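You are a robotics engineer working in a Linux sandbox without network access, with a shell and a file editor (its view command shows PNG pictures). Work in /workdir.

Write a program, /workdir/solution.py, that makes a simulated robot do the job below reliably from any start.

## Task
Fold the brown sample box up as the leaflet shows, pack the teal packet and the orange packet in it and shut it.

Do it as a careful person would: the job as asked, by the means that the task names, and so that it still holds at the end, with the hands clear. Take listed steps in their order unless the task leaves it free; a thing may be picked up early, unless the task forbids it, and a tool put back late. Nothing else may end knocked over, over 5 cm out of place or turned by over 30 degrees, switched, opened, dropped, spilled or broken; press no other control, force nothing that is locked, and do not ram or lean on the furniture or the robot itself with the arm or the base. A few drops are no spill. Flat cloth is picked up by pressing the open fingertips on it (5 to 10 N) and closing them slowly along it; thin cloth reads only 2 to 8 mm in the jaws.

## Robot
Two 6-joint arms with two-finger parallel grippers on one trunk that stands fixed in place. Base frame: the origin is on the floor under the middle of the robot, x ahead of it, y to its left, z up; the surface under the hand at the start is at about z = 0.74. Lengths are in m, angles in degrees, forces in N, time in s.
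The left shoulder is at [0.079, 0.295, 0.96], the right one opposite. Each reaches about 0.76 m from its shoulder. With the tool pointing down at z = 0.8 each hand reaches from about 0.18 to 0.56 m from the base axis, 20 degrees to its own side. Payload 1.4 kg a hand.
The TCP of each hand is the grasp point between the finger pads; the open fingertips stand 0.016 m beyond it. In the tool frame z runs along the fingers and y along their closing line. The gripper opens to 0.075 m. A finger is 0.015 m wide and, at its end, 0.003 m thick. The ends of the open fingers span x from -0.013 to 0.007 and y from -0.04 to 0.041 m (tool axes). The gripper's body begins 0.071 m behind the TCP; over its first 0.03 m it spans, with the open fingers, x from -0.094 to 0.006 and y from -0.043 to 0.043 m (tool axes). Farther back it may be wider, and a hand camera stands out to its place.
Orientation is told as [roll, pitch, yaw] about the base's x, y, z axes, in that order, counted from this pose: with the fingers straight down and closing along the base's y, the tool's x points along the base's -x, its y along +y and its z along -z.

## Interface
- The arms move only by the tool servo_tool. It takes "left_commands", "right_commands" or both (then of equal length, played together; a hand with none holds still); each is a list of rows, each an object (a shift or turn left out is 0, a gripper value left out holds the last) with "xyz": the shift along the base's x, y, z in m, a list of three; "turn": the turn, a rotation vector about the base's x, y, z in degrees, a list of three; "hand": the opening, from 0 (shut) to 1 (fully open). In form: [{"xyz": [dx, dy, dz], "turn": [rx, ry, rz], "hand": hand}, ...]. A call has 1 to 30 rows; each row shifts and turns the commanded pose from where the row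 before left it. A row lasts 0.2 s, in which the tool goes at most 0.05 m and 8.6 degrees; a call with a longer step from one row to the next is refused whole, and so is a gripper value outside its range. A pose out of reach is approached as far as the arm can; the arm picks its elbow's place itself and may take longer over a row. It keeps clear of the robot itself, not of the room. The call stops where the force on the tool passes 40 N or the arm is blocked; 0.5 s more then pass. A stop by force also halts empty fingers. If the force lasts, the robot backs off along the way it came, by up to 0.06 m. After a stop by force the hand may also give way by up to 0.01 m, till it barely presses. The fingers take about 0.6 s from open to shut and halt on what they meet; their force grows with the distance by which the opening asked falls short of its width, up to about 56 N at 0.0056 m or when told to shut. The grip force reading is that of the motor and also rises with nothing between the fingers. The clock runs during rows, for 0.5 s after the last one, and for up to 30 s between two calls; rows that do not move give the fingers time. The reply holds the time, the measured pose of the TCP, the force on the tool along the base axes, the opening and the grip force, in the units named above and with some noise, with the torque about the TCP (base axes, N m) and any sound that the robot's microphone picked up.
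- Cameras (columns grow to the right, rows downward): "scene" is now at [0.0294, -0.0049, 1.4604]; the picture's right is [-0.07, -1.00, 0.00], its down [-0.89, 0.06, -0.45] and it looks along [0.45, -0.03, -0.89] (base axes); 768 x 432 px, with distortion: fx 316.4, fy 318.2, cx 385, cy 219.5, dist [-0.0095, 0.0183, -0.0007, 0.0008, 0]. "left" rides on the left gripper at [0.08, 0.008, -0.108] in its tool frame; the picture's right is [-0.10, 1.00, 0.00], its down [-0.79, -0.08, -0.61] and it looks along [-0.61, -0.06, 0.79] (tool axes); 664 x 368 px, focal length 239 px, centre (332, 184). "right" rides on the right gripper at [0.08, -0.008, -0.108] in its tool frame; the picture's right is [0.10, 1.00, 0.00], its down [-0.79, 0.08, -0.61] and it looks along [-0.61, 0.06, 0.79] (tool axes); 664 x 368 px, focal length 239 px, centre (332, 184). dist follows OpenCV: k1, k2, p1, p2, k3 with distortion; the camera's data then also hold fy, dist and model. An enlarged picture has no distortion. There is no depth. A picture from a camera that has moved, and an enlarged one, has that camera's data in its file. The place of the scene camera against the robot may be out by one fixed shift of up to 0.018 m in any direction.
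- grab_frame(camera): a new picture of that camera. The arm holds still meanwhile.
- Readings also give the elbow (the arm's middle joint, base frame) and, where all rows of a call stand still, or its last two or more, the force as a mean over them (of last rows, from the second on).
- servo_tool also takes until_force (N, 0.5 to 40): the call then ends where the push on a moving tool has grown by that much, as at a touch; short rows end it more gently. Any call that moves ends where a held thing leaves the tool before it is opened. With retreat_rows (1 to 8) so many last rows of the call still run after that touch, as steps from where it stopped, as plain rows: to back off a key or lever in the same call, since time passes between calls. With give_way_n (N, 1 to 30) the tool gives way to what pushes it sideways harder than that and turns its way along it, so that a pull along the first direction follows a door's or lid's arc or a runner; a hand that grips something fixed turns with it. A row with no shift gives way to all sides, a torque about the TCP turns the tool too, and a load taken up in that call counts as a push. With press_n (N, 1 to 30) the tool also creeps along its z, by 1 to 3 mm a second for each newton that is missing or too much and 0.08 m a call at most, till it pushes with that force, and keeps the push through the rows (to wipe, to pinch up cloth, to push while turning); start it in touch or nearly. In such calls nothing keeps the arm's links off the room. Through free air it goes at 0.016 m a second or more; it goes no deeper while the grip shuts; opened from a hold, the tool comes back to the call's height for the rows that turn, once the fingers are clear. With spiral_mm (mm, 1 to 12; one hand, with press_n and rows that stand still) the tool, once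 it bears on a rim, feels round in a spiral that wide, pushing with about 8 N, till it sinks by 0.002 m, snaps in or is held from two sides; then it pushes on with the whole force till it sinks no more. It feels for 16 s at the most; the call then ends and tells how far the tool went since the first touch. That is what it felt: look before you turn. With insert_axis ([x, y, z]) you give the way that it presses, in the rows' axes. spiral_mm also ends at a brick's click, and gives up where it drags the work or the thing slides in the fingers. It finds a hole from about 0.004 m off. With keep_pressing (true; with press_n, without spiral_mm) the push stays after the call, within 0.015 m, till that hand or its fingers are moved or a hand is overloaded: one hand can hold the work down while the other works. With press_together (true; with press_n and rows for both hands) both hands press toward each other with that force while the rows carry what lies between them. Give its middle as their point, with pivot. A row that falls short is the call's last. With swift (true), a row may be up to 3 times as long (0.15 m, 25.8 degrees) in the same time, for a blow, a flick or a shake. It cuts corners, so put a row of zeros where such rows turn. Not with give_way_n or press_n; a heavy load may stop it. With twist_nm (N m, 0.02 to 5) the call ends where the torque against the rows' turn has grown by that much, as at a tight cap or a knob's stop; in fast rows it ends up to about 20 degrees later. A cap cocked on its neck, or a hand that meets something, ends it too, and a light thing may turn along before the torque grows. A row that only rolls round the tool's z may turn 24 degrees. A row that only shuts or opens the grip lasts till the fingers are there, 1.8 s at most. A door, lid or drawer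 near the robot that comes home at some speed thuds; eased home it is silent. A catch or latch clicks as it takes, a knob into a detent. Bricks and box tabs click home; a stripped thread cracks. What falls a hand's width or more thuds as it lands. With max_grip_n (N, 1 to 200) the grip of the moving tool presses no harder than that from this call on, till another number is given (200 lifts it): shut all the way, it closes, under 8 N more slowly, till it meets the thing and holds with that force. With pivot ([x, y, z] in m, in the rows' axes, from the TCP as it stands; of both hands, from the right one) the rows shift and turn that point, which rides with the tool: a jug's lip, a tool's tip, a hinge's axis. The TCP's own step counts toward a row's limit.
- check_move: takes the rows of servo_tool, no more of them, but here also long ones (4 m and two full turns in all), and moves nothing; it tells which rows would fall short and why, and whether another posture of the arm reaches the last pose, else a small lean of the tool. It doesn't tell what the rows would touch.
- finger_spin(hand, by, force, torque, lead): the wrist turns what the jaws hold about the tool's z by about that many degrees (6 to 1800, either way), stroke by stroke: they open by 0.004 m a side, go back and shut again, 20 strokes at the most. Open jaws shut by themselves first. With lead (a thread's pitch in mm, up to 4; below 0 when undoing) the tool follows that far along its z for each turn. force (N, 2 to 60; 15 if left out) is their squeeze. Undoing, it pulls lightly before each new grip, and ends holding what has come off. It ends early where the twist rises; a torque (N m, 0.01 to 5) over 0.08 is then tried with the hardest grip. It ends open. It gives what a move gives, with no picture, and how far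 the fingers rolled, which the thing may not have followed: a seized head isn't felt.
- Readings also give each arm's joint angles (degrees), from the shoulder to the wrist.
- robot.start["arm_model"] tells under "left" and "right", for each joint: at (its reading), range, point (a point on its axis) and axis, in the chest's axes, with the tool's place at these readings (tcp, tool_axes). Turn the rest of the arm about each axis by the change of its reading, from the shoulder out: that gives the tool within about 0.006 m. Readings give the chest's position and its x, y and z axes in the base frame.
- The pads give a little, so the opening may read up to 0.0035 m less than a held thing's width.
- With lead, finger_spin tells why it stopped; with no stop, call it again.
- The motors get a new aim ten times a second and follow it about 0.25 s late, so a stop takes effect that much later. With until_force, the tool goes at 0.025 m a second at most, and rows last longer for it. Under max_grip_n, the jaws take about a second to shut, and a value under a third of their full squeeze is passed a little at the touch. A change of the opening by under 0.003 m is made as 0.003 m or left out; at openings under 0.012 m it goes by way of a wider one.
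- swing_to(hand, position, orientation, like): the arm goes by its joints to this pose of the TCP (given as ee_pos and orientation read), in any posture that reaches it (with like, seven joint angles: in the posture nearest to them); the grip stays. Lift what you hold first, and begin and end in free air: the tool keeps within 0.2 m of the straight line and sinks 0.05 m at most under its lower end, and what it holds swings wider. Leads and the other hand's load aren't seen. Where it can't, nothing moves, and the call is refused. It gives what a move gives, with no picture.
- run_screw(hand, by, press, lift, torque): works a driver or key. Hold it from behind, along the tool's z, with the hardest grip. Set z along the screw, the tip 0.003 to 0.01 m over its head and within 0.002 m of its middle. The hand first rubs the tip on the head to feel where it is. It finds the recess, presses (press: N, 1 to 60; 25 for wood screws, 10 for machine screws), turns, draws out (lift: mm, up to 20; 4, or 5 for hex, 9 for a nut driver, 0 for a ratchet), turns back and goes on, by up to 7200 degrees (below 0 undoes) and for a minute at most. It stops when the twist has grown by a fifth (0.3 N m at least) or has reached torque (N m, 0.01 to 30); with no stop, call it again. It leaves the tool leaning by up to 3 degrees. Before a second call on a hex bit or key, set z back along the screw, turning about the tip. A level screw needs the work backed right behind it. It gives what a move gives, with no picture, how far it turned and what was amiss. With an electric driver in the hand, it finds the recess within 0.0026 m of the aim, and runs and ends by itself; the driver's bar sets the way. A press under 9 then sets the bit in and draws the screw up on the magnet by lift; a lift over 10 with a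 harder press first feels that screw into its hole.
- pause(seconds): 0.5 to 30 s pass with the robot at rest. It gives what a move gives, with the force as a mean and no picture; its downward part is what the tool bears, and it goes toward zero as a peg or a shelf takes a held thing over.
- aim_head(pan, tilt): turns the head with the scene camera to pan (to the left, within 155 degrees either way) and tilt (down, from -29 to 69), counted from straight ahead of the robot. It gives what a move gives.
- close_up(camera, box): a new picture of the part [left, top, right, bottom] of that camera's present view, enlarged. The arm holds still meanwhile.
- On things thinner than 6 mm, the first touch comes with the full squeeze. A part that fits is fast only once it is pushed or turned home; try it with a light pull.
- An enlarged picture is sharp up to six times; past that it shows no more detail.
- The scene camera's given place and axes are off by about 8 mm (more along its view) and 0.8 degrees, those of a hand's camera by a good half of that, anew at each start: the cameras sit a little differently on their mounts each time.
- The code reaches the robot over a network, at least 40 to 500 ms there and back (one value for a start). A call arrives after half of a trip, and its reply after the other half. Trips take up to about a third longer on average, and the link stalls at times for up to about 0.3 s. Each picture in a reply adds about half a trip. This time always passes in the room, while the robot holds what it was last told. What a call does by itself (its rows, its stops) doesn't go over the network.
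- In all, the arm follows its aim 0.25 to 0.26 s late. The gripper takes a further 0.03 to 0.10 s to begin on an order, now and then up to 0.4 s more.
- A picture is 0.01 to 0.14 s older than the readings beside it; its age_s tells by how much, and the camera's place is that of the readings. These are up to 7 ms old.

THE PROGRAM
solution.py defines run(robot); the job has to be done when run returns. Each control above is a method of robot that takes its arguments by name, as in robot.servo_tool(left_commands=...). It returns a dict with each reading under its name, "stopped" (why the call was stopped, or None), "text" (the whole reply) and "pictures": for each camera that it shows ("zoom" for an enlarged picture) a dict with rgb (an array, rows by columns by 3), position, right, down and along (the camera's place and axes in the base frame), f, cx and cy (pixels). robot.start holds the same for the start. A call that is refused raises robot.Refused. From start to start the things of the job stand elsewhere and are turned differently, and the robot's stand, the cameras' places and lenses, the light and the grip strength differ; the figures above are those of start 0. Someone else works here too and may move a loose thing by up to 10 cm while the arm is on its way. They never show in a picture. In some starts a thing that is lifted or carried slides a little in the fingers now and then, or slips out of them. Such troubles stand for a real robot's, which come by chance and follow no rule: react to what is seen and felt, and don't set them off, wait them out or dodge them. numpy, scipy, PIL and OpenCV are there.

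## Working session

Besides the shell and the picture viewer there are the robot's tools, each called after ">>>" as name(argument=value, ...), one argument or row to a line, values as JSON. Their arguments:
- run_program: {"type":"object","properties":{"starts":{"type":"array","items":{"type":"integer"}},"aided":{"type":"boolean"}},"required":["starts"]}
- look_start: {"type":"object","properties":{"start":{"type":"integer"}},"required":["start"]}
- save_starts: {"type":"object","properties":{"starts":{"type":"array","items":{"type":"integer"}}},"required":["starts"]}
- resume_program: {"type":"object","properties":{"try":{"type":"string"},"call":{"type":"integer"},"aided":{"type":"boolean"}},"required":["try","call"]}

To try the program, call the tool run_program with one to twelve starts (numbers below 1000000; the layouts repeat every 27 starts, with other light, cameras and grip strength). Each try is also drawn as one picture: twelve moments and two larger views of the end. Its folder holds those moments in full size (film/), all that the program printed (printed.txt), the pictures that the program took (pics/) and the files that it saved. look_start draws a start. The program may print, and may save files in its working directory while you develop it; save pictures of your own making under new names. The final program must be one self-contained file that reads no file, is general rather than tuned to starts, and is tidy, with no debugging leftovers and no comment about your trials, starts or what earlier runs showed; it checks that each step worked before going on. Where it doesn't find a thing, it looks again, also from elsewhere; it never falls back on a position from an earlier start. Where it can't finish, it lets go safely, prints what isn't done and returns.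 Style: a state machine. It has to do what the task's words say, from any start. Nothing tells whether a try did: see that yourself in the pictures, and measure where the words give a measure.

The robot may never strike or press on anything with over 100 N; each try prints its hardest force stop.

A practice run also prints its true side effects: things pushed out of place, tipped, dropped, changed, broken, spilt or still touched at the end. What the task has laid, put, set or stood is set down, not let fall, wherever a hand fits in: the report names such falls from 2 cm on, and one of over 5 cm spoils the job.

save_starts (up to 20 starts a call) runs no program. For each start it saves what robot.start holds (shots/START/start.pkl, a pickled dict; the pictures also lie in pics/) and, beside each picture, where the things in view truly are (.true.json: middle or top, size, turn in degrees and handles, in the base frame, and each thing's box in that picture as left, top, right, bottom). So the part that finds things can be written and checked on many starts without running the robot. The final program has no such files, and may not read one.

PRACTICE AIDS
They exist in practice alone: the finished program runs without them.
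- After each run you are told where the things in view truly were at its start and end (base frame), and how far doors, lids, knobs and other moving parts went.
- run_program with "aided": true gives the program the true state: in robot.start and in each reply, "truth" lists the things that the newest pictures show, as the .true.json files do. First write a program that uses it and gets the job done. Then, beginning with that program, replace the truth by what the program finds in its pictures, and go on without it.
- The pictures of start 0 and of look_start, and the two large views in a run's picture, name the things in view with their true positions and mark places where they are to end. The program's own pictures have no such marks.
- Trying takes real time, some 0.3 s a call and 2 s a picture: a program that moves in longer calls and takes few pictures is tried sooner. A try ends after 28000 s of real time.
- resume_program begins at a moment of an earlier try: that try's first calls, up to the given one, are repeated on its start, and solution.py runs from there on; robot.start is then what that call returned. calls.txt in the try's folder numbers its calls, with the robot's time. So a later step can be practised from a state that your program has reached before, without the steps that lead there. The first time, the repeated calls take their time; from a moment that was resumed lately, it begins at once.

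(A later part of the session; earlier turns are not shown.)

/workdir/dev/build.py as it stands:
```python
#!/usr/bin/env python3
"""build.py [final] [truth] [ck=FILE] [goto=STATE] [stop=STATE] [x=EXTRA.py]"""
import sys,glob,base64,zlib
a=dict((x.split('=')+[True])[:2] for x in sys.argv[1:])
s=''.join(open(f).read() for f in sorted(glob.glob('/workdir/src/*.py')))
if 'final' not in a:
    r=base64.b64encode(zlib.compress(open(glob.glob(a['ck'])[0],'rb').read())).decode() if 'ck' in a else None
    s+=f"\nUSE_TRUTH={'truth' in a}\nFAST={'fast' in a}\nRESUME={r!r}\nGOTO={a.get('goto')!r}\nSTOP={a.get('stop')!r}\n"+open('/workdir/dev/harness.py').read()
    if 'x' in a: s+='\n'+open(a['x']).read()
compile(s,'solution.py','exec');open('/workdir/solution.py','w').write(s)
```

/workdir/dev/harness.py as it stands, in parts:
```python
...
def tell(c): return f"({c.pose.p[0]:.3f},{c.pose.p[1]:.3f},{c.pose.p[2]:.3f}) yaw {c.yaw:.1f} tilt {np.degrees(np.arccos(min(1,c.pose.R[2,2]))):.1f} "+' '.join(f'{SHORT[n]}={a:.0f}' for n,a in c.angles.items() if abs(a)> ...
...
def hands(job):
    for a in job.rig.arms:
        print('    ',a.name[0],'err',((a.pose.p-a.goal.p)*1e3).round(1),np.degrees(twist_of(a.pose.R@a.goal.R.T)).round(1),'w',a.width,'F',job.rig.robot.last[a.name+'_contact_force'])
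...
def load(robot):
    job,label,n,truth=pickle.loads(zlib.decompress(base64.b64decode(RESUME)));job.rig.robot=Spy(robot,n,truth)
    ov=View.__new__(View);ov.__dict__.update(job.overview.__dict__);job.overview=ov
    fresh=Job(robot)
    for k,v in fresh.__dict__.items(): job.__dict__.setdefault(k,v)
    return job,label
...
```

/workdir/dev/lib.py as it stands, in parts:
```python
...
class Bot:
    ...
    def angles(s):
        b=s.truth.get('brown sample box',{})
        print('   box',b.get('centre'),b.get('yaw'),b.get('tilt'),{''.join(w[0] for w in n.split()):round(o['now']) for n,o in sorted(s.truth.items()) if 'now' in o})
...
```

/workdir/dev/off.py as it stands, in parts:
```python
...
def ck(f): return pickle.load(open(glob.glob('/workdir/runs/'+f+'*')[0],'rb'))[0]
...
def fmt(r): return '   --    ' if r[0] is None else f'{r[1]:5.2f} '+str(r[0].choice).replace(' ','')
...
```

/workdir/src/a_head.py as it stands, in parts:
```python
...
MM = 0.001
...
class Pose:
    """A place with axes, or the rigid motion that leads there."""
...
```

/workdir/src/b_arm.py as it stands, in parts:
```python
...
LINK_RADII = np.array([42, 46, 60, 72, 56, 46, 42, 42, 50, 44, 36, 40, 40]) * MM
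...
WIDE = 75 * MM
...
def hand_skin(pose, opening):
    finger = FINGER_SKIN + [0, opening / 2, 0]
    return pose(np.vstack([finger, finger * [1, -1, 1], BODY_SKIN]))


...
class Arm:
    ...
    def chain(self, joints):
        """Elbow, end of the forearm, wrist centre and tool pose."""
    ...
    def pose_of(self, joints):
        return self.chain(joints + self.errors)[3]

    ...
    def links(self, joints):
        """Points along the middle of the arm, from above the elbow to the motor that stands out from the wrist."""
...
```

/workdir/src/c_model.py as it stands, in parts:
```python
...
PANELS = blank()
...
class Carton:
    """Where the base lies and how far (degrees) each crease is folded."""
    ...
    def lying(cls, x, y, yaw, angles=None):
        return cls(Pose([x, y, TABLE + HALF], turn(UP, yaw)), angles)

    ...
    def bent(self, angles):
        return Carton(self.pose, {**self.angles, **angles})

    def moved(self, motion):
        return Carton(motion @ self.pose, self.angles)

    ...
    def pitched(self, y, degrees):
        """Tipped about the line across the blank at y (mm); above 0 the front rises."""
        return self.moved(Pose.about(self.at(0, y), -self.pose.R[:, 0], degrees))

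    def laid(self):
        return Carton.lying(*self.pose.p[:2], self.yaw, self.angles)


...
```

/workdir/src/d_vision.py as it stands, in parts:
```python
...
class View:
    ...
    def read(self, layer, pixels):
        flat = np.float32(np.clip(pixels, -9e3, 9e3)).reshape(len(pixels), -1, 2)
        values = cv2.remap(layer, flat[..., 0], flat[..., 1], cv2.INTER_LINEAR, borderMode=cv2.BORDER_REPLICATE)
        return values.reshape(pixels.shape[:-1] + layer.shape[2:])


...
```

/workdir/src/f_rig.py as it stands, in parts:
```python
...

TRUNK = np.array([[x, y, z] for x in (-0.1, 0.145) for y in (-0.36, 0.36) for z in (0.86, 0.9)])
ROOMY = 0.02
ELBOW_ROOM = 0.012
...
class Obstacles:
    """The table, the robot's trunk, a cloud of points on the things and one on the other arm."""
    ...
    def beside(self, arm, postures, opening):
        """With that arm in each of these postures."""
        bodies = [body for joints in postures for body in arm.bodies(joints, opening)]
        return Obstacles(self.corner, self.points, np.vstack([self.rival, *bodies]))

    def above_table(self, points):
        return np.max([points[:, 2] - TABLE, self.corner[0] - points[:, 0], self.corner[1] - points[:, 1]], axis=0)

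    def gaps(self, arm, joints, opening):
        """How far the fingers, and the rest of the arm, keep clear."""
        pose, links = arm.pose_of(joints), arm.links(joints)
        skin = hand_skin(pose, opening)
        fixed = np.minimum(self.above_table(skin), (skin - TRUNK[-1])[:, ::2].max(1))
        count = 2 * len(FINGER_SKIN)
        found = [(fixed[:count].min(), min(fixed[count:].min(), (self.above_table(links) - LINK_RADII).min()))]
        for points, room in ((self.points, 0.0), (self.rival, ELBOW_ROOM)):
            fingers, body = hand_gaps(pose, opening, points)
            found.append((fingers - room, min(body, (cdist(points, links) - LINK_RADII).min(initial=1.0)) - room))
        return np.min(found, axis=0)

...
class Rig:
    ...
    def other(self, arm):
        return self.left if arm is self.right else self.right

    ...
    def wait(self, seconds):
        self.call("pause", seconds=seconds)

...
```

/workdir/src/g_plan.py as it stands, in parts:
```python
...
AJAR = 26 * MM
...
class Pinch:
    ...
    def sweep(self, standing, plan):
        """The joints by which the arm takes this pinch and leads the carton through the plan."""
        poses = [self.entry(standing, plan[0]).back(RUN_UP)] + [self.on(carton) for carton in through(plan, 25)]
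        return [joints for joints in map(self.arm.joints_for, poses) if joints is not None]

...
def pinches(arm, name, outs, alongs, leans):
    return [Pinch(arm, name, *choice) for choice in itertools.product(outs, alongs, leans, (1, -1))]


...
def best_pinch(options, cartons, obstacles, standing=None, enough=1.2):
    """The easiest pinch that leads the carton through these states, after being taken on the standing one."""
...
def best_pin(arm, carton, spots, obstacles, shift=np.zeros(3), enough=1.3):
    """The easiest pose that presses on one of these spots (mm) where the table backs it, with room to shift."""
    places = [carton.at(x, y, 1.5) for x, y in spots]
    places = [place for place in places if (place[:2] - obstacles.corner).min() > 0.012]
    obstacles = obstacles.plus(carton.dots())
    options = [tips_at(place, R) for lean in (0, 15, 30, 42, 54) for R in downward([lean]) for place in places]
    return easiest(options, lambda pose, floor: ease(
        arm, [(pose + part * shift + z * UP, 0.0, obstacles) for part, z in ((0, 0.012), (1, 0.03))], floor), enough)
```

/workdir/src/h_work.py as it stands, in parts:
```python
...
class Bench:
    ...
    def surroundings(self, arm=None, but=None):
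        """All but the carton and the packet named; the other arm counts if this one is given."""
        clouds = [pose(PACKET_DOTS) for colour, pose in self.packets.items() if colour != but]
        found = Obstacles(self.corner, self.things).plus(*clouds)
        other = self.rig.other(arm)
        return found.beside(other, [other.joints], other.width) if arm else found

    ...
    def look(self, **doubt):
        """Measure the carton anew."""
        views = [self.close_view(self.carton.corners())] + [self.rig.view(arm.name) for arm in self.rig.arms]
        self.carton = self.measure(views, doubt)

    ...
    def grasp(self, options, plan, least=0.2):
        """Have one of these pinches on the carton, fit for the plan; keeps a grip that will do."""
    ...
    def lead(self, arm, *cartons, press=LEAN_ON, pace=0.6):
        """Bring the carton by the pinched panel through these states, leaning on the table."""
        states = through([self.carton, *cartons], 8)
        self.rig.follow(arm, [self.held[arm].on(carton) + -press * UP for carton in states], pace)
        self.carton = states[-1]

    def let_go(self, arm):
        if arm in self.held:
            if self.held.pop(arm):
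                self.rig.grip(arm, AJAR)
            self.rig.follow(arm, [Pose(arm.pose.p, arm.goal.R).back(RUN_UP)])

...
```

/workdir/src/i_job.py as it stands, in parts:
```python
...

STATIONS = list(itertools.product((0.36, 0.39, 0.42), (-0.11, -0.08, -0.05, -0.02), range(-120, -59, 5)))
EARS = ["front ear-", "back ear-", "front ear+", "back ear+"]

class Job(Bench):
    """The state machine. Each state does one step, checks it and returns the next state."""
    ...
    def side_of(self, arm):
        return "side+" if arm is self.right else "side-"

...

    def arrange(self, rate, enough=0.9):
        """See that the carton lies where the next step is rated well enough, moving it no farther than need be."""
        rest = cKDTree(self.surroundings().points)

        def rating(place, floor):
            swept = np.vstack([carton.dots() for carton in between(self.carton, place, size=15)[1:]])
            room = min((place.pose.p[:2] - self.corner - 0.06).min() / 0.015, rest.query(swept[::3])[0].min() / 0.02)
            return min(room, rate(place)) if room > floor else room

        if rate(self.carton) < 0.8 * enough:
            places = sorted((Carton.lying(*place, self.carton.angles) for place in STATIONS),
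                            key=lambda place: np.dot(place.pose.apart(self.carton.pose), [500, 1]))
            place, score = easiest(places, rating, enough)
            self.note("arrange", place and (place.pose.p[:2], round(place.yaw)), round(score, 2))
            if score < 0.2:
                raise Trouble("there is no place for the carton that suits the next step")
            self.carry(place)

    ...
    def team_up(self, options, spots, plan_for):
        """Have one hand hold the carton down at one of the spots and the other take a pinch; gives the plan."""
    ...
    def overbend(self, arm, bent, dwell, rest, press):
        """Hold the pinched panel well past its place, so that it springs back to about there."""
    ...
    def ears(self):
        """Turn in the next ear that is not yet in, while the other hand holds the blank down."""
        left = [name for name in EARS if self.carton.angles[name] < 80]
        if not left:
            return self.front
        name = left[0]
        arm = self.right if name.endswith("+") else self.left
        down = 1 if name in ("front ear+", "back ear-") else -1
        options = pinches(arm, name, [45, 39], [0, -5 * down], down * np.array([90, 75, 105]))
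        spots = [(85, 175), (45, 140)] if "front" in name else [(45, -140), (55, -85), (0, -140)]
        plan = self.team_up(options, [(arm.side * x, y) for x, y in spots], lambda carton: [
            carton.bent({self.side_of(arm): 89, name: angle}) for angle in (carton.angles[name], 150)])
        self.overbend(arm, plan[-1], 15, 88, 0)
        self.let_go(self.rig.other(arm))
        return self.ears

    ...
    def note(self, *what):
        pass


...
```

```bash
cd /workdir; cat > dev/body.py <<'EOF'
exec(open('/workdir/dev/off.py').read())
import re,collections
D=pickle.load(open('runs/038_start0/body.pkl','rb'));cnt=collections.Counter();S=[]
for name,qs,w,t in D:
    arm=L if name=='left' else Rt
    m=re.search(r'row (\d+): ([^;]*); short by ([\d.]+) m and ([\d.]+)',t)
    k,why=(int(m[1])-1,m[2]) if m else (len(qs),'ok')
    cnt[why,k==0]+=1
    if k==0: continue
    S.append((arm,qs[k-1],0))
    if 'body' in why: S.append((arm,qs[k],1))
print(cnt)
rows=[]
for arm,q,y in S:
    sk=hand_skin(arm.pose_of(q),WIDE);ln=arm.links(q)
    g=(sk-TRUNK[-1])[:,::2].max(1);gl=((ln-TRUNK[-1])[:,::2].max(1)-LINK_RADII)
    pole=np.linalg.norm(sk[:,:2]-[0.0,0],axis=1).min();pl=(np.linalg.norm(ln[:,:2],axis=1)-LINK_RADII).min()
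    rows.append((y,g.min(),gl.min(),pole,pl,*sk[g.argmin()],gl.argmin()))
rows=np.array(rows)
r=rows[rows[:,0]==1];print(r[np.argsort(-r[:,1])][:45])
r=rows[rows[:,0]==0];print(r[np.argsort(r[:,1])][:15])
EOF
python3 dev/body.py
```

```text
Counter({("the arm would meet the robot's body", False): 176, ('ok', False): 49, ('joint 6 at its end (1 is at the shoulder)', True): 25, ("the arm would meet the robot's body", True): 4, ('the arm would meet the other arm', False): 3, ('joint 3 at its end (1 is at the shoulder)', True): 2, ('joint 4 at its end (1 is at the shoulder)', True): 1})
[[ 1.     0.085  0.176  0.001 -0.023  0.043 -0.001  0.985  0.   ]
 [ 1.     0.071  0.172  0.02  -0.024  0.027 -0.143  0.971  0.   ]
 [ 1.     0.064  0.149  0.02  -0.015  0.16   0.118  0.964 10.   ]
 [ 1.     0.053  0.102  0.143  0.239  0.196 -0.238  0.953 12.   ]
 [ 1.     0.05   0.152  0.244  0.254  0.195  0.181  0.947  0.   ]
 [ 1.     0.047  0.176  0.004  0.049  0.108  0.082  0.947  0.   ]
 [ 1.     0.045  0.174  0.031 -0.03   0.076  0.055  0.945  0.   ]
 [ 1.     0.041  0.134  0.11   0.1    0.1   -0.163  0.941  0.   ]
 [ 1.     0.04   0.098  0.197  0.25   0.124 -0.23   0.94   0.   ]
 [ 1.     0.037  0.174  0.001 -0.004  0.097 -0.009  0.937  0.   ]
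 [ 1.     0.034  0.087  0.241  0.228  0.179 -0.161  0.927 10.   ]
 [ 1.     0.033  0.061  0.209  0.213  0.133 -0.24   0.933  0.   ]
 [ 1.     0.031  0.063  0.086  0.044  0.176 -0.214  0.93  12.   ]
 [ 1.     0.025  0.113  0.155  0.133  0.128  0.259  0.925  0.   ]
 [ 1.     0.022  0.09   0.248  0.243  0.167  0.226  0.872 10.   ]
 [ 1.     0.017  0.136  0.081 -0.031  0.069 -0.118  0.917  0.   ]
 [ 1.     0.017  0.109  0.323  0.343  0.162  0.309  0.822  9.   ]
 [ 1.     0.016  0.132  0.203  0.225  0.15  -0.276  0.916  0.   ]
 [ 1.     0.015  0.112  0.277  0.259  0.16  -0.248  0.813 10.   ]
 [ 1.     0.015  0.101  0.163  0.186  0.16  -0.033  0.825  7.   ]
 [ 1.     0.015  0.108  0.161  0.246  0.16   0.02   0.819  0.   ]
 [ 1.     0.015  0.073  0.222  0.114  0.16   0.154  0.902  9.   ]
 [ 1.     0.013  0.121  0.002 -0.015  0.052  0.007  0.913  8.   ]
 [ 1.     0.013  0.155  0.004 -0.007 -0.017  0.029  0.913 12.   ]
 [ 1.     0.013  0.115  0.308  0.288  0.158 -0.332  0.799 10.   ]
 [ 1.     0.013  0.009  0.209  0.118  0.158 -0.177  0.878  8.   ]
 [ 1.     0.012  0.125  0.171  0.217  0.157  0.101  0.794  5.   ]
 [ 1.     0.012  0.097  0.29   0.294  0.157 -0.287  0.818 10.   ]
 [ 1.     0.011  0.114  0.218  0.207  0.153 -0.256  0.911  0.   ]
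 [ 1.     0.011  0.105  0.166  0.156  0.156  0.088  0.842  8.   ]
 [ 1.     0.01   0.037  0.105  0.101  0.155  0.032  0.823 10.   ]
 [ 1.     0.01   0.066  0.095  0.166  0.155  0.068  0.811 10.   ]
 [ 1.     0.01   0.091  0.28   0.263  0.155 -0.232  0.811 10.   ]
 [ 1.     0.01   0.085  0.314  0.382  0.155 -0.378  0.817  0.   ]
 [ 1.     0.009  0.109  0.17   0.227  0.154  0.073  0.851  9.   ]
 [ 1.     0.009  0.063  0.21   0.279  0.154 -0.207  0.836  9.   ]
 [ 1.     0.009  0.085  0.226  0.167  0.089 -0.283  0.909 11.   ]
 [ 1.     0.008  0.057  0.291  0.256  0.153 -0.324  0.863  9.   ]
 [ 1.     0.008  0.071  0.203  0.31   0.153 -0.24   0.779 10.   ]
 [ 1.     0.007  0.029  0.164  0.167  0.152 -0.104  0.826 10.   ]
 [ 1.     0.007  0.043  0.211  0.19   0.152 -0.188  0.848 11.   ]
 [ 1.     0.007  0.054  0.154  0.153  0.152 -0.022  0.897  9.   ]
 [ 1.     0.007  0.051  0.122  0.201  0.152  0.135  0.866  9.   ]
 [ 1.     0.007  0.141  0.228  0.257  0.121  0.246  0.907  0.   ]
 [ 1.     0.007  0.1    0.129  0.164  0.149 -0.067  0.907  9.   ]]
[[ 0.    -0.051 -0.019  0.094  0.09   0.094 -0.141  0.843 11.   ]
 [ 0.    -0.044 -0.044  0.12   0.101  0.093  0.114  0.856 10.   ]
 [ 0.    -0.038  0.044  0.266  0.237  0.105 -0.327  0.862 10.   ]
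 [ 0.    -0.038  0.065  0.283  0.213  0.106 -0.33   0.862 10.   ]
 [ 0.    -0.036  0.09   0.105  0.093  0.072  0.14   0.864 10.   ]
 [ 0.    -0.035  0.084  0.102  0.079  0.103  0.174  0.865 12.   ]
 [ 0.    -0.035  0.058  0.137  0.182  0.08  -0.165  0.865 10.   ]
 [ 0.    -0.034  0.111  0.084  0.026  0.09   0.193  0.866  0.   ]
 [ 0.    -0.034  0.049  0.187  0.187  0.111 -0.195  0.86   9.   ]
 [ 0.    -0.033  0.044  0.107  0.157  0.092 -0.115  0.867 10.   ]
 [ 0.    -0.032  0.07   0.206  0.053  0.113 -0.238  0.862 10.   ]
 [ 0.    -0.031  0.034  0.063  0.057  0.112  0.039  0.869 12.   ]
 [ 0.    -0.029  0.04   0.143  0.161  0.092 -0.116  0.871 10.   ]
 [ 0.    -0.029  0.124  0.011  0.028  0.104 -0.008  0.871 11.   ]
 [ 0.    -0.029  0.121  0.054 -0.004  0.044 -0.169  0.871  0.   ]]
```

```bash
cd /workdir; cat >> dev/body.py <<'EOF'
print()
for arm,q,y in S:
    sk=hand_skin(arm.pose_of(q),WIDE);ln=arm.links(q)
    mx=min(sk[:,0].min(),(ln[3:,0]-LINK_RADII[3:]).min())
    e=arm.chain(q)[0];up=np.linspace(arm.foot,e,10)
    foot=np.linalg.norm((sk-arm.foot)[:,:2],axis=1).min();ua=cdist(sk,up).min()
    if y and sk[:,0].min()>.155 or not y and sk[:,0].min()>.155 and ua<.13: print(y,arm.name,q.round(),round(sk[:,0].min(),3),round(mx,3),'foot',round(foot,3),'upper',round(ua,3),'mot',round((cdist(ln[7:],up).min(1)-LINK_RADII[7:]).min(),3))
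EOF
python3 dev/body.py | tail -42
```

```text
 [ 1.     0.009  0.109  0.17   0.227  0.154  0.073  0.851  9.   ]
 [ 1.     0.009  0.063  0.21   0.279  0.154 -0.207  0.836  9.   ]
 [ 1.     0.009  0.085  0.226  0.167  0.089 -0.283  0.909 11.   ]
 [ 1.     0.008  0.057  0.291  0.256  0.153 -0.324  0.863  9.   ]
 [ 1.     0.008  0.071  0.203  0.31   0.153 -0.24   0.779 10.   ]
 [ 1.     0.007  0.029  0.164  0.167  0.152 -0.104  0.826 10.   ]
 [ 1.     0.007  0.043  0.211  0.19   0.152 -0.188  0.848 11.   ]
 [ 1.     0.007  0.054  0.154  0.153  0.152 -0.022  0.897  9.   ]
 [ 1.     0.007  0.051  0.122  0.201  0.152  0.135  0.866  9.   ]
 [ 1.     0.007  0.141  0.228  0.257  0.121  0.246  0.907  0.   ]
 [ 1.     0.007  0.1    0.129  0.164  0.149 -0.067  0.907  9.   ]]
[[ 0.    -0.051 -0.019  0.094  0.09   0.094 -0.141  0.843 11.   ]
 [ 0.    -0.044 -0.044  0.12   0.101  0.093  0.114  0.856 10.   ]
 [ 0.    -0.038  0.044  0.266  0.237  0.105 -0.327  0.862 10.   ]
 [ 0.    -0.038  0.065  0.283  0.213  0.106 -0.33   0.862 10.   ]
 [ 0.    -0.036  0.09   0.105  0.093  0.072  0.14   0.864 10.   ]
 [ 0.    -0.035  0.084  0.102  0.079  0.103  0.174  0.865 12.   ]
 [ 0.    -0.035  0.058  0.137  0.182  0.08  -0.165  0.865 10.   ]
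 [ 0.    -0.034  0.111  0.084  0.026  0.09   0.193  0.866  0.   ]
 [ 0.    -0.034  0.049  0.187  0.187  0.111 -0.195  0.86   9.   ]
 [ 0.    -0.033  0.044  0.107  0.157  0.092 -0.115  0.867 10.   ]
 [ 0.    -0.032  0.07   0.206  0.053  0.113 -0.238  0.862 10.   ]
 [ 0.    -0.031  0.034  0.063  0.057  0.112  0.039  0.869 12.   ]
 [ 0.    -0.029  0.04   0.143  0.161  0.092 -0.116  0.871 10.   ]
 [ 0.    -0.029  0.124  0.011  0.028  0.104 -0.008  0.871 11.   ]
 [ 0.    -0.029  0.121  0.054 -0.004  0.044 -0.169  0.871  0.   ]]

0 left [ 10.  16. 145.  40. -19. -59.] 0.156 0.133 foot 0.099 upper 0.125 mot 0.131
1 left [-46.  36. 113.  28. -68.  73.] 0.16 0.149 foot 0.284 upper 0.253 mot 0.167
0 left [ 16.  35. 136.  59. -48. -49.] 0.162 0.162 foot 0.103 upper 0.125 mot 0.146
1 left [-32.  56. 120.  29. -78. -68.] 0.16 0.16 foot 0.219 upper 0.171 mot 0.163
0 left [ -1. -11. 146.  44.   1. 115.] 0.162 0.008 foot 0.103 upper 0.111 mot 0.128
1 left [ 20.  45. 137.   8. -68.  17.] 0.162 0.162 foot 0.103 upper 0.172 mot 0.143
1 left [-65.  62. 110. -77. -26.   5.] 0.158 0.116 foot 0.372 upper 0.244 mot 0.167
1 left [-40.  46. 105.  63. -18. -74.] 0.157 0.157 foot 0.216 upper 0.217 mot 0.167
0 right [  3.  47. 136.  45.  70.  45.] 0.163 0.163 foot 0.122 upper 0.119 mot 0.144
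0 right [-13.  18. 135.  53.  18.  26.] 0.155 0.142 foot 0.104 upper 0.094 mot 0.148
0 right [-36.  43. 129.  54.  32.  29.] 0.162 0.162 foot 0.11 upper 0.115 mot 0.155
0 right [ 10.  -2. 161.  16.  -5. -84.] 0.157 0.051 foot 0.101 upper 0.127 mot 0.092
1 right [ -1.  24. 135.  51.   1. -70.] 0.158 0.158 foot 0.103 upper 0.136 mot 0.148
1 right [ 22.  39. 135.  39. -18. -82.] 0.155 0.155 foot 0.111 upper 0.177 mot 0.146
1 right [-29.  65. 115.  70.  25.  75.] 0.155 0.155 foot 0.112 upper 0.168 mot 0.165
```

```bash
cd /workdir; python3 - <<'EOF'
import re
def sub(f,a,b,c=1):
    s=open(f).read();assert a in s,(f,a);open(f,'w').write(s.replace(a,b,c))
sub('src/f_rig.py',"TRUNK = np.array([[x, y, z] for x in (-0.1, 0.145) for y in (-0.36, 0.36) for z in (0.86, 0.9)])",
"TRUNK = np.array([[x, y, z] for x in (-0.1, 0.145) for y in (-0.36, 0.36) for z in (0.86, 0.9)])\nTRUNK_FRONT = 0.165")
sub('src/f_rig.py',"fixed = np.minimum(self.above_table(skin), (skin - TRUNK[-1])[:, ::2].max(1))","fixed = np.minimum(self.above_table(skin), skin[:, 0] - TRUNK_FRONT)")
sub('src/f_rig.py',"""        found = [(fixed[:count].min(), min(fixed[count:].min(), (self.above_table(links) - LINK_RADII).min()))]
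""","""        beyond = np.minimum(self.above_table(links), (links - TRUNK[-1])[:, ::2].max(1)) - LINK_RADII
        found = [(fixed[:count].min(), min(fixed[count:].min(), beyond.min()))]
""")
sub('src/g_plan.py',"for lean in (0, 15, 30, 42, 54)","for lean in (0, 15, 28)")
sub('src/i_job.py',"STATIONS = list(itertools.product((0.36, 0.39, 0.42), (-0.11, -0.08, -0.05, -0.02), range(-120, -59, 5)))\nEARS = [\"front ear-\", \"back ear-\", \"front ear+\", \"back ear+\"]",
"ACROSS = range(-210, -149, 10)\nEARS = [\"back ear-\", \"back ear+\", \"front ear-\", \"front ear+\"]")
sub('src/i_job.py',"def arrange(self, rate, enough=0.9):","def arrange(self, rate, yaws=ACROSS, enough=0.9):")
sub('src/i_job.py',"places = sorted((Carton.lying(*place, self.carton.angles) for place in STATIONS),","stations = itertools.product((0.36, 0.39, 0.42), self.corner[1] + np.array([0.1, 0.13, 0.16]), yaws)\n            places = sorted((Carton.lying(*place, self.carton.angles) for place in stations),")
sub('src/i_job.py',"""arm = self.right if name.endswith("+") else self.left
        down""","""arm = self.right if name.startswith("back") else self.left
        down""")
sub('src/i_job.py',"""        spots = [(85, 175), (45, 140)] if "front" in name else [(45, -140), (55, -85), (0, -140)]
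        plan = self.team_up(options, [(arm.side * x, y) for x, y in spots], lambda carton: [
            carton.bent({self.side_of(arm): 89, name: angle}) for angle in (carton.angles[name], 150)])
        self.overbend(arm, plan[-1], 15, 88, 0)
        self.let_go(self.rig.other(arm))
""","""        spots = itertools.product((0, -45, 45), (140, 85, 190) if arm is self.left else (-140, -90))
        plan = self.team_up(options, list(spots), lambda carton: [
            carton.bent({PANELS[name].parent: 89, name: angle}) for angle in (carton.angles[name], 150)])
        self.overbend(arm, plan[-1], 15, 88, 0)
        self.let_go(self.rig.other(arm))
""")
EOF
cat > dev/e1.py <<'EOF'
exec(open('/workdir/dev/off.py').read())
job=ck('032_start0/ck_0164');print(job.corner,tell(job.carton))
job.held={}
for x in(.36,.39,.42):
 for y in(-.08,-.05):
  for yaw in(-170,-180,-190,-200):
    c=Carton.lying(x,y,yaw,job.carton.angles);out=[];t0=time.time()
    for name in EARS:
        arm=job.right if name.startswith('back') else job.left
        down=1 if name in("front ear+","back ear-") else -1
        options = pinches(arm, name, [45, 39], [0, -5 * down], down * np.array([90, 75, 105]))
        spots = list(itertools.product((0, -45, 45), (140, 85, 190) if arm is job.left else (-140, -90)))
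        plan=[c.bent({PANELS[name].parent: 89, name: a}) for a in (c.angles[name], 150)]
        pinch, score = best_pinch(options, plan, job.surroundings(), c, 0.9)
        room=-1
        if score>0:
            ob = job.surroundings().beside(arm, pinch.sweep(c, plan), AJAR)
            pose, room = best_pin(job.rig.other(arm), c, spots, ob)
        out.append(fmt((pinch,score))+f' {room:.1f}');c=c.bent({name:90})
    print(x,y,yaw,' | '.join(out),round(time.time()-t0))
EOF
python3 dev/e1.py
```

```text
(np.float64(0.20832276078547643), np.float64(-0.1808009147567801)) (0.394,-0.050,0.741) yaw -103.9 tilt 0.0 s+=84 fe+=-1 be+=-1 s-=87 fe-=-10 be-=-11 f=1 w+=1
0.36 -0.08 -170  0.94 (45,-5,75,1) 1.5 |  1.17 (45,0,-90,1) 1.4 |  0.39 (39,5,-75,-1) 0.2 |    --     -1.0 1
0.36 -0.08 -180  0.94 (45,-5,75,1) 1.3 |  1.82 (45,0,-75,1) 1.4 |  0.94 (45,5,-75,-1) 0.0 |    --     -1.0 2
0.36 -0.08 -190  0.94 (45,-5,75,1) 1.4 | -0.25 (45,0,-75,1) -1.0 |  0.94 (45,5,-75,-1) -0.3 | -0.55 (45,0,90,-1) -1.0 1
0.36 -0.08 -200  0.53 (39,-5,75,1) 1.4 |    --     -1.0 |  0.85 (45,5,-75,-1) -0.8 |  1.17 (45,0,90,-1) 0.0 1
0.36 -0.05 -170  0.94 (45,-5,75,1) 1.5 |  1.17 (45,0,-90,1) 1.6 |  0.63 (45,5,-75,-1) -0.1 |    --     -1.0 2
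0.36 -0.05 -180  0.94 (45,-5,75,1) 1.3 |  0.87 (45,0,-75,1) 1.4 |  0.94 (45,5,-75,-1) 0.0 |    --     -1.0 2
0.36 -0.05 -190  0.94 (45,-5,75,1) 1.5 |    --     -1.0 |  0.94 (45,5,-75,-1) 0.1 |  0.85 (45,0,75,-1) -1.0 2
0.36 -0.05 -200  0.13 (39,-5,75,1) 1.3 |    --     -1.0 |  0.94 (45,5,-75,-1) 1.3 |  1.17 (45,0,90,-1) 1.3 1
0.39 -0.08 -170  0.94 (45,-5,75,1) 1.7 |  1.17 (45,0,-90,1) 1.6 |  0.53 (45,0,-75,-1) 0.0 |    --     -1.0 1
0.39 -0.08 -180  0.94 (45,-5,75,1) 1.3 |  1.82 (45,0,-75,1) 1.4 |  0.10 (39,5,-75,-1) 0.2 |    --     -1.0 2
0.39 -0.08 -190  0.94 (45,-5,75,1) 1.4 | -0.02 (45,0,-75,1) -1.0 |    --     -1.0 | -0.14 (45,0,90,-1) -1.0 1
0.39 -0.08 -200  0.76 (45,-5,75,1) 1.4 |    --     -1.0 |    --     -1.0 |  1.17 (45,0,90,-1) 0.2 1
0.39 -0.05 -170  0.94 (45,-5,75,1) 1.7 |  1.17 (45,0,-90,1) 1.4 |  0.93 (45,5,-75,-1) -0.0 |    --     -1.0 2
0.39 -0.05 -180  0.94 (45,-5,75,1) 1.3 |  1.08 (45,0,-75,1) 1.4 |  0.94 (45,5,-75,-1) 0.0 |    --     -1.0 2
0.39 -0.05 -190  0.94 (45,-5,75,1) 1.4 | -0.96 (45,0,-75,1) -1.0 |  0.94 (45,5,-75,-1) 0.1 |  0.36 (45,0,90,-1) 0.5 2
0.39 -0.05 -200  0.40 (39,-5,75,1) 1.4 |    --     -1.0 |    --     -1.0 |  1.17 (45,0,90,-1) 2.0 1
0.42 -0.08 -170  0.94 (45,-5,75,1) 1.7 |  1.17 (45,0,-90,1) 1.7 |    --     -1.0 |    --     -1.0 1
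0.42 -0.08 -180  0.94 (45,-5,75,1) 1.3 |  0.93 (45,0,-90,1) 1.6 |    --     -1.0 |    --     -1.0 1
0.42 -0.08 -190  0.94 (45,-5,75,1) 1.4 |  0.16 (45,0,-75,1) 1.7 |    --     -1.0 |  0.22 (45,0,90,-1) 0.3 2
0.42 -0.08 -200  0.94 (45,-5,75,1) 1.4 |    --     -1.0 |    --     -1.0 |  1.17 (45,0,90,-1) 0.2 1
0.42 -0.05 -170  0.94 (45,-5,75,1) 1.7 |  1.17 (45,0,-90,1) 1.6 |  0.53 (45,0,-75,-1) -0.1 |    --     -1.0 2
0.42 -0.05 -180  0.94 (45,-5,75,1) 1.3 |  1.26 (45,0,-75,1) 1.4 |    --     -1.0 |    --     -1.0 1
0.42 -0.05 -190  0.94 (45,-5,75,1) 1.4 | -0.68 (45,0,-75,1) -1.0 |    --     -1.0 |  0.70 (45,0,90,-1) 0.7 1
0.42 -0.05 -200  0.54 (45,-5,75,1) 1.4 |    --     -1.0 |    --     -1.0 |  1.17 (45,0,90,-1) 2.0 1
```

```bash
cd /workdir; cat > dev/e1.py <<'EOF'
exec(open('/workdir/dev/off.py').read())
job=ck('032_start0/ck_0164');job.held={}
ob=Obstacles(job.corner)
for x,y in((.38,-.05),(.38,-.15),(.38,.03)):
  print(x,y)
  for yaw in range(-240,-119,15):
    c=Carton.lying(x,y,yaw,{'side+':87,'side-':87});out=[];t0=time.time()
    for name in EARS:
        arm=job.left
        down=1 if name in("front ear+","back ear-") else -1
        options = pinches(arm, name, [45], [0, -6 * down], down * np.array([90, 75, 105,60,45,30]))
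        plan=[c.bent({PANELS[name].parent: 89, name: a}) for a in (c.angles[name], 150)]
        pinch, score = best_pinch(options, plan, ob, c, 0.9)
        out.append(f'{fmt((pinch,score)):22s}');c=c.bent({name:90})
    c=c.moved(Pose([0,0,0]));o2=Obstacles((.2,y-.12))
    out.append(fmt(best_pinch(pinches(job.right,'flap',[0,15],[0,-25,25],range(-60,61,15)),[c],o2,c)))
    print(yaw,' | '.join(out),round(time.time()-t0))
EOF
python3 dev/e1.py
```

```text
0.38 -0.05
-240    --                  |  0.47 (45,6,-105,1)    |    --                  |  1.17 (45,0,90,-1)     |    --     0
-225    --                  |  0.70 (45,6,-105,1)    |    --                  |  1.17 (45,0,90,-1)     | -0.00 (0,-25,60,-1) 0
-210    --                  |  0.97 (45,0,-90,1)     |    --                  |  1.17 (45,0,90,-1)     |  0.31 (15,25,45,-1) 0
-195    --                  |  0.82 (45,6,-105,1)    |  1.34 (45,0,-60,-1)    |  1.17 (45,0,90,-1)     |  0.79 (15,0,0,-1) 0
-180    --                  |  0.43 (45,6,-105,1)    |  1.04 (45,6,-75,-1)    | -0.67 (45,0,75,-1)     |  0.13 (15,0,-30,-1) 0
-165    --                  |    --                  |  0.22 (45,6,-75,-1)    |    --                  |    --     0
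-150    --                  |    --                  | -0.94 (45,6,-90,-1)    |    --                  | -0.59 (15,-25,-60,1) 0
-135    --                  |    --                  |    --                  |    --                  | -0.13 (0,-25,-60,1) 0
-120    --                  |    --                  |    --                  |    --                  |    --     0
0.38 -0.15
-240    --                  |  0.47 (45,6,-105,1)    |    --                  |  0.82 (45,-6,105,-1)   |    --     0
-225    --                  |  0.70 (45,6,-105,1)    |    --                  |  0.82 (45,-6,105,-1)   |    --     0
-210    --                  |    --                  |    --                  |  0.82 (45,-6,105,-1)   |    --     0
-195    --                  |    --                  |    --                  |    --                  | -0.79 (0,25,0,-1) 0
-180    --                  |    --                  |    --                  |    --                  | -0.22 (15,-25,-45,-1) 0
-165    --                  |    --                  |    --                  |    --                  |    --     0
-150    --                  |    --                  |    --                  |    --                  |    --     0
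-135    --                  |    --                  |    --                  |    --                  |    --     0
-120    --                  |    --                  |    --                  |    --                  |    --     0
0.38 0.03
-240  1.04 (45,-6,75,1)     |  0.47 (45,6,-105,1)    |  0.15 (45,6,-90,-1)    |  1.17 (45,0,90,-1)     |    --     0
-225  1.04 (45,-6,75,1)     |  0.70 (45,6,-105,1)    |  0.15 (45,6,-90,-1)    |  1.17 (45,0,90,-1)     | -0.00 (0,-25,60,-1) 0
-210  0.15 (45,-6,90,1)     |  0.97 (45,0,-90,1)     |  0.91 (45,0,-60,-1)    |  1.17 (45,0,90,-1)     |  1.69 (15,-25,30,-1) 0
-195  0.15 (45,-6,90,1)     |  1.17 (45,0,-90,1)     |  1.34 (45,0,-60,-1)    |  1.17 (45,0,90,-1)     |  1.35 (15,25,15,-1) 0
-180    --                  |  1.17 (45,0,-90,1)     |  1.34 (45,0,-60,-1)    |  1.35 (45,0,75,-1)     |  0.32 (15,25,-15,-1) 0
-165    --                  |  0.20 (45,0,-90,1)     |  1.04 (45,6,-75,-1)    |    --                  |    --     0
-150    --                  |    --                  |  0.15 (45,6,-90,-1)    |    --                  |  0.15 (15,-25,-45,1) 0
-135    --                  |    --                  |    --                  |    --                  |  0.75 (15,-25,-60,1) 0
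-120    --                  |    --                  |    --                  |    --                  |    --     0
```

```bash
cd /workdir; ls shots | wc -l; cat > dev/lay.py <<'EOF'
exec(open('/workdir/dev/off.py').read())
rows=[]
for k in range(27):
    T={}
    for f in glob.glob(f'shots/{k}/pics/*.true.json'):
        for o in json.load(open(f))['things']: T[o['name']]=o
    b=T['brown sample box'];g=lambda n:(T[n]['centre'][:2]+[T[n].get('yaw',0)]) if n in T else None
    rows.append((k,b['centre'][:2]+[b['yaw']],g('spool of white cord'),g('teal packet'),g('orange packet')))
    print(*rows[-1],[n for n in T if 'box' not in n and 'packet' not in n and 'spool' not in n])
pickle.dump(rows,open('dev/layouts.pkl','wb'))
EOF
python3 dev/lay.py
```

```text
27
0 [0.386, -0.034, -114.0] [0.45, 0.31, 180.0] [0.317, 0.179, -1.0] [0.532, 0.175, -48.0] []
1 [0.345, -0.058, -70.0] [0.4, 0.26, 180.0] [0.31, 0.196, 116.0] [0.488, 0.175, -108.0] []
2 [0.452, -0.204, -88.0] [0.55, 0.16, 180.0] [0.411, 0.045, -56.0] [0.56, -0.015, 22.0] []
3 [0.485, -0.128, -106.0] [0.5, 0.21, 180.0] [0.51, 0.064, 50.0] [0.336, 0.138, 67.0] []
4 [0.395, -0.08, 65.0] None [0.339, 0.148, -72.0] [0.447, 0.124, -124.0] []
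5 [0.483, -0.129, -102.0] [0.5, 0.21, 180.0] [0.351, 0.112, 103.0] [0.535, 0.099, 63.0] []
6 [0.412, -0.032, -70.0] [0.5, 0.31, 180.0] [0.331, 0.267, -104.0] [0.592, 0.178, -112.0] []
7 [0.444, -0.117, -79.0] [0.5, 0.21, 180.0] [0.347, 0.073, -172.0] [0.627, 0.088, -152.0] ['blue shorts']
8 [0.347, -0.004, -75.0] [0.4, 0.31, 180.0] [0.409, 0.184, 95.0] [0.279, 0.216, -132.0] []
9 [0.372, -0.024, -61.0] [0.45, 0.26, 180.0] [0.271, 0.181, -42.0] [0.385, 0.163, 124.0] []
10 [0.393, -0.089, -123.0] None [0.322, 0.123, 130.0] [0.487, 0.155, 6.0] []
11 [0.458, -0.091, -76.0] None [0.525, 0.123, 29.0] [0.68, 0.1, -12.0] ['blue shorts']
12 [0.467, 0.011, -119.0] None [0.465, 0.335, 57.0] [0.561, 0.182, 117.0] []
13 [0.469, -0.024, -106.0] [0.45, 0.31, 180.0] [0.388, 0.238, 107.0] [0.502, 0.136, 89.0] ['blue shorts']
14 [0.502, -0.093, -117.0] None [0.331, 0.104, -108.0] [0.585, 0.099, 171.0] ['blue shorts']
15 [0.48, -0.11, -68.0] [0.45, 0.21, 180.0] [0.402, 0.049, 95.0] [0.305, 0.154, -67.0] []
16 [0.403, -0.087, -98.0] [0.5, 0.21, 180.0] [0.388, 0.104, 88.0] [0.506, 0.095, -90.0] []
17 [0.465, -0.056, -117.0] [0.45, 0.21, 180.0] [0.336, 0.148, -23.0] [0.534, 0.141, 103.0] []
18 [0.468, -0.132, -109.0] None [0.429, 0.073, 155.0] [0.534, 0.067, -131.0] []
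19 [0.267, -0.008, -96.0] [0.4, 0.26, 180.0] [0.292, 0.201, 68.0] [0.509, 0.177, 118.0] []
20 [0.476, -0.149, -100.0] None [0.585, 0.105, 104.0] [0.398, 0.093, -174.0] []
21 [0.409, -0.045, -108.0] None [0.386, 0.17, 86.0] [0.535, 0.22, -158.0] []
22 [0.385, -0.028, -98.0] [0.45, 0.31, 180.0] [0.303, 0.211, 120.0] [0.445, 0.185, 98.0] ['blue shorts']
23 [0.487, -0.067, 58.0] [0.4, 0.26, 180.0] [0.31, 0.184, 74.0] [0.458, 0.167, -11.0] ['blue shorts']
24 [0.365, 0.042, -79.0] [0.4, 0.36, 180.0] [0.256, 0.217, -74.0] [0.462, 0.268, 176.0] ['blue shorts']
25 [0.315, 0.0, -102.0] [0.4, 0.36, 180.0] [0.275, 0.318, -82.0] [0.517, 0.184, 17.0] []
26 [0.472, -0.08, 84.0] [0.45, 0.31, 180.0] [0.3, 0.198, 8.0] [0.539, 0.164, -137.0] []
```

```bash
cd /workdir; cat > dev/e1.py <<'EOF'
exec(open('/workdir/dev/off.py').read())
job=ck('032_start0/ck_0164');job.held={}
ob=Obstacles(job.corner)
for x,y in((.38,-.05),(.38,0),(.35,-.05)):
  print(x,y)
  for yaw in range(-120,-59,10):
    c=Carton.lying(x,y,yaw,{'side+':87,'side-':87});out=[];t0=time.time()
    for name in EARS:
      for arm in job.rig.arms:
        down=1 if name in("front ear+","back ear-") else -1
        options = pinches(arm, name, [45], [0, -6 * down], down * np.array([90, 75, 105,60,45]))
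        plan=[c.bent({PANELS[name].parent: 89, name: a}) for a in (c.angles[name], 150)]
        pinch, score = best_pinch(options, plan, ob, c, 0.9)
        out.append(f'{fmt((pinch,score)) if score>.3 else "":21s}')
      c=c.bent({name:90})
    print(yaw,'|'.join(out),round(time.time()-t0))
print(EARS)
EOF
python3 dev/e1.py
```

```text
0.38 -0.05
-120                      |                     |                     | 1.17 (45,0,-90,1)   |                     | 1.04 (45,6,-75,-1)  |                     | 0.47 (45,-6,105,-1)  0
-110                      |                     |                     | 1.17 (45,0,-90,1)   |                     |                     |                     | 0.76 (45,-6,105,-1)  0
-100                      |                     |                     | 1.17 (45,0,-90,1)   |                     |                     |                     |                      0
-90  0.82 (45,-6,105,-1) |                     |                     | 1.09 (45,0,-90,1)   |                     |                     |                     |                      0
-80  0.82 (45,-6,105,-1) |                     |                     |                     |                     |                     |                     |                      0
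-70  1.17 (45,0,90,-1)   |                     |                     |                     | 0.82 (45,6,-105,1)  |                     |                     |                      0
-60  1.17 (45,0,90,-1)   |                     |                     |                     | 0.47 (45,6,-105,1)  |                     |                     |                      0
0.38 0
-120                      |                     |                     | 1.17 (45,0,-90,1)   |                     | 1.04 (45,6,-75,-1)  |                     | 0.47 (45,-6,105,-1)  0
-110                      |                     |                     | 1.17 (45,0,-90,1)   |                     |                     |                     | 0.82 (45,-6,105,-1)  0
-100                      |                     |                     | 1.17 (45,0,-90,1)   |                     |                     |                     |                      0
-90  1.11 (45,0,90,-1)   |                     |                     | 1.17 (45,0,-90,1)   |                     |                     |                     |                      0
-80  1.17 (45,0,90,-1)   |                     |                     |                     |                     |                     |                     |                      0
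-70  1.17 (45,0,90,-1)   |                     |                     |                     | 0.82 (45,6,-105,1)  |                     |                     |                      0
-60  1.17 (45,0,90,-1)   |                     |                     |                     | 0.47 (45,6,-105,1)  |                     | 1.04 (45,-6,75,1)   |                      0
0.35 -0.05
-120                      | 0.32 (45,-6,75,1)   |                     | 1.17 (45,0,-90,1)   |                     |                     |                     |                      0
-110                      |                     |                     | 1.17 (45,0,-90,1)   |                     |                     |                     |                      0
-100                      |                     |                     | 1.17 (45,0,-90,1)   |                     |                     |                     |                      0
-90  0.82 (45,-6,105,-1) |                     |                     | 1.17 (45,0,-90,1)   |                     |                     |                     |                      0
-80  1.17 (45,0,90,-1)   |                     |                     |                     |                     |                     |                     |                      0
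-70  1.17 (45,0,90,-1)   |                     |                     |                     |                     |                     |                     |                      0
-60  1.17 (45,0,90,-1)   |                     |                     |                     |                     |                     |                     |                      0
['back ear-', 'back ear+', 'front ear-', 'front ear+']
```

```bash
cd /workdir; cat > dev/x.py <<'EOF'
def ear(self,name,arm,tilt,press,dwell,top=150):
    down=1 if name in("front ear+","back ear-") else -1
    options = pinches(arm, name, [45], [0, -6 * down], down * np.array([90, 75, 105]))
    end=1 if 'back' in name else -1
    def plan_for(c):
        c0=c.bent({PANELS[name].parent: 89})
        return [c0,c0.pitched(58*end,-tilt*end),c0.bent({name:top}).pitched(58*end,-tilt*end)]
    self.arrange(lambda carton: best_pinch(options, plan_for(carton), self.surroundings(), carton, 0.9)[1],range(-210,-59,10))
    self.let_go(self.rig.other(arm))
    plan=self.grasp(options,plan_for(self.carton))
    self.lead(arm,plan[1],press=press);hands(self);self.note('pitched')
    self.lead(arm,plan[2],press=press);hands(self);self.note('bent')
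    if dwell: self.rig.wait(dwell)
    self.lead(arm,plan[2].bent({name:88}),press=press);self.note('back')
    self.lead(arm,self.carton.laid(),press=0)
    self.let_go(arm);self.look()
def exp(self):
    self.look()
    ear(self,'back ear+',self.right,3,6*MM,15)
    ear(self,'back ear-',self.right,3,6*MM,15)
Job.exp=exp
EOF
python3 dev/build.py truth fast ck='runs/032_start0/ck_0164*' goto=exp x=dev/x.py
```

```text
(no output)
```

>>> resume_program(
  try="032_start0",
  call=164,
  aided=true,
)

```text
start 0: the program ran to its end; ended at 509 s after 45 calls; force stops 0; side effects: sample box left back ear is still touched; picture: runs/039_start0/film.png
truly, at the start (base frame, m): brown sample box middle [0.386, -0.034, 0.741], turned -114.0 degrees; teal packet middle [0.317, 0.179, 0.749], turned -1.0 degrees; brown sample box inside top [0.388, -0.035, 0.743], turned -114.0 degrees; orange packet middle [0.532, 0.175, 0.749], turned -48.0 degrees; brown sample box right side middle [0.348, -0.122, 0.741], turned to -0.0 degrees (shut 90.0, open 0.0); brown sample box right front ear middle [0.268, -0.086, 0.741], turned to -0.0 degrees (shut 90.0, open 0.0); spool of white cord middle [0.45, 0.31, 0.763], turned 180.0 degrees; brown sample box front wall middle [0.308, 0.0, 0.741], turned to -0.0 degrees (shut 90.0, open 0.0); brown sample box wall top middle [0.283, 0.011, 0.741], turned to -0.0 degrees (shut 90.0, open 0.0); brown sample box right back ear middle [0.426, -0.156, 0.741], turned to 0.0 degrees (shut 90.0, open 0.0); brown sample box inner wall middle [0.258, 0.022, 0.741], turned to 0.0 degrees (shut 90.0, open 0.0); brown sample box left front ear middle [0.345, 0.088, 0.741], turned to -0.0 degrees (shut 90.0, open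 0.0); brown sample box back wall middle [0.465, -0.069, 0.741], turned to -0.0 degrees (shut 90.0, open 0.0); brown sample box left side middle [0.425, 0.053, 0.741], turned to -0.0 degrees (shut 90.0, open 0.0); brown sample box left back ear middle [0.503, 0.019, 0.741], turned to 0.0 degrees (shut 90.0, open 0.0); brown sample box right lid wing middle [0.507, -0.18, 0.741], turned to 0.0 degrees (shut 90.0, open 0.0)
truly, at the end (base frame, m): brown sample box middle [0.38, -0.051, 0.742], turned -147.0 degrees; teal packet middle [0.317, 0.179, 0.749], turned -1.0 degrees; brown sample box inside top [0.381, -0.052, 0.743], turned -147.0 degrees; orange packet middle [0.532, 0.175, 0.749], turned -48.0 degrees; brown sample box left back ear middle [0.499, -0.076, 0.761], turned to -9.2 degrees (shut 90.0, open 0.0); brown sample box left lid wing middle [0.543, -0.148, 0.742], turned to 0.2 degrees (shut 90.0, open 0.0); brown sample box back wall middle [0.427, -0.123, 0.742], turned to 0.1 degrees (shut 90.0, open 0.0); brown sample box lid middle [0.47, -0.191, 0.742], turned to -0.0 degrees (shut 90.0, open 0.0); brown sample box left side middle [0.45, -0.007, 0.763], turned to 63.4 degrees (shut 90.0, open 0.0); brown sample box right back ear middle [0.373, -0.127, 0.768], turned to 85.2 degrees (shut 90.0, open 0.0); brown sample box lid flap middle [0.511, -0.255, 0.742], turned to 0.7 degrees (shut 90.0, open 0.0); brown sample box right lid wing middle [0.4, -0.239, 0.742], turned to 1.3 degrees (shut 90.0, open 0.0); brown sample box left front ear middle [0.406, 0.069, 0.761], turned to -9.1 degrees (shut 90.0, open 0.0); brown sample box right side middle [0.318, -0.091, 0.766], turned to 83.9 degrees (shut 90.0, open 0.0); brown sample box front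 wall middle [0.334, 0.022, 0.742], turned to 0.3 degrees (shut 90.0, open 0.0); brown sample box wall top middle [0.32, 0.045, 0.742], turned to 0.1 degrees (shut 90.0, open 0.0)
truly, parts that move: brown sample box right side turns from 90 (shut) to 0 (open) degrees: -0 at the start, -0 to 92.9 on the way, 83.9 at the end; brown sample box right front ear turns from 90 (shut) to 0 (open) degrees: -0 at the start, -1.3 to -0 on the way, -1.2 at the end; brown sample box front wall turns from 90 (shut) to 0 (open) degrees: -0 at the start, -0 to 0.8 on the way, 0.3 at the end; brown sample box wall top turns from 90 (shut) to 0 (open) degrees: -0 at the start, -0 to 0.1 on the way, 0.1 at the end; brown sample box right back ear turns from 90 (shut) to 0 (open) degrees: 0 at the start, -1.7 to 150.1 on the way, 85.2 at the end; brown sample box inner wall turns from 90 (shut) to 0 (open) degrees: 0 at the start, 0 to 0 on the way, 0 at the end; brown sample box left front ear turns from 90 (shut) to 0 (open) degrees: -0 at the start, -10.5 to -0 on the way, -9.1 at the end; brown sample box back wall turns from 90 (shut) to 0 (open) degrees: -0 at the start, -0.5 to 4.4 on the way, 0.1 at the end
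 [164] look d=0mm (0.394,-0.050,0.741) yaw -103.9 tilt 0.0 s+=84 fe+=-1 be+=-1 s-=87 fe-=-10 be-=-11 f=1 w+=1
 [164 t=407] pinch right back ear+ 1.68 (45, 6, -90, 1) 
 [166] look d=0mm (0.394,-0.050,0.741) yaw -103.9 tilt 0.0 s+=84 fe+=-1 be+=-1 s-=87 fe-=-10 be-=-11 f=1 w+=1
     l err [ 3.7 -0.7 -0.7] [ 0.1 -0.4 -0.1] w 0.0749 F [-0.5, -1.3, 0.3]
     r err [-3.7  0.4  4. ] [ 0.8  1.2 -0.1] w 0.0021 F [12.0, 2.3, 1.0]
 [175 t=422] pitched | T (0.390,-0.043,0.741) yaw -104.0 tilt 0.0 s+=88 fe+=-1 be+=-1 s-=87 fe-=-10 be-=-11 w+=1
     l err [ 3.7 -0.6 -0.7] [ 0.1 -0.4 -0.1] w 0.0749 F [-1.2, -0.6, 0.8]
     r err [-11.2  -2.1   7.9] [-0.3  2.4 -0.8] w 0.0024 F [2.8, 3.0, 6.2]
 [177 t=433] bent | T (0.388,-0.055,0.742) yaw -105.3 tilt 0.7 s+=93 fe+=-1 be+=150 s-=87 fe-=-10 be-=-11 w+=1
 [179 t=453] back | T (0.388,-0.054,0.741) yaw -103.9 tilt 0.0 s+=91 fe+=-1 be+=88 s-=87 fe-=-10 be-=-11 w+=1
 [182] look d=6mm (0.391,-0.055,0.741) yaw -101.5 tilt 0.0 s+=84 fe+=-1 be+=85 s-=87 fe-=-10 be-=-11 w+=1
 [182 t=457] arrange (array([ 0.39 , -0.051]), -150) 0.99 
 [182 t=457] pinch left side- 2.0 (23, 0, 15, -1) 
 [184] look d=0mm (0.391,-0.055,0.741) yaw -101.5 tilt 0.0 s+=84 fe+=-1 be+=85 s-=87 fe-=-10 be-=-11 w+=1
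 [196 t=484] pinch right back ear- 0.99 (45, -6, 75, 1) 
 [198] look d=3mm (0.393,-0.051,0.741) yaw -149.3 tilt 0.0 s+=84 fe+=-1 be+=85 s-=87 fe-=-10 be-=-11 w+=1
Traceback (most recent call last):
  File "solution.py", line 1604, in run
    state=state()
  File "solution.py", line 1629, in exp
    ear(self,'back ear-',self.right,3,6*MM,15)
    ~~~^^^^^^^^^^^^^^^^^^^^^^^^^^^^^^^^^^^^^^^
  File "solution.py", line 1619, in ear
    plan=self.grasp(options,plan_for(self.carton))
  File "solution.py", line 1249, in grasp
    return self.take(self.choose(options, plan, obstacles, least), plan)
           ~~~~~~~~~^^^^^^^^^^^^^^^^^^^^^^^^^^^^^^^^^^^^^^^^^^^^^^^^^^^^
  File "solution.py", line 1237, in take
    raise Trouble(f"the {arm.name} fingers did not close on the {pinch.name}")
sol.Trouble: the right fingers did not close on the back ear-
     l err [2.7 1.1 1.2] [ 0.7 -0.6  0.5] w 0.0749 F [3.6, 1.6, 0.3]
     r err [-0.6  1.3  2.4] [-0.1 -0.2  0.1] w 0.0 F [4.0, 1.5, 4.2]
```

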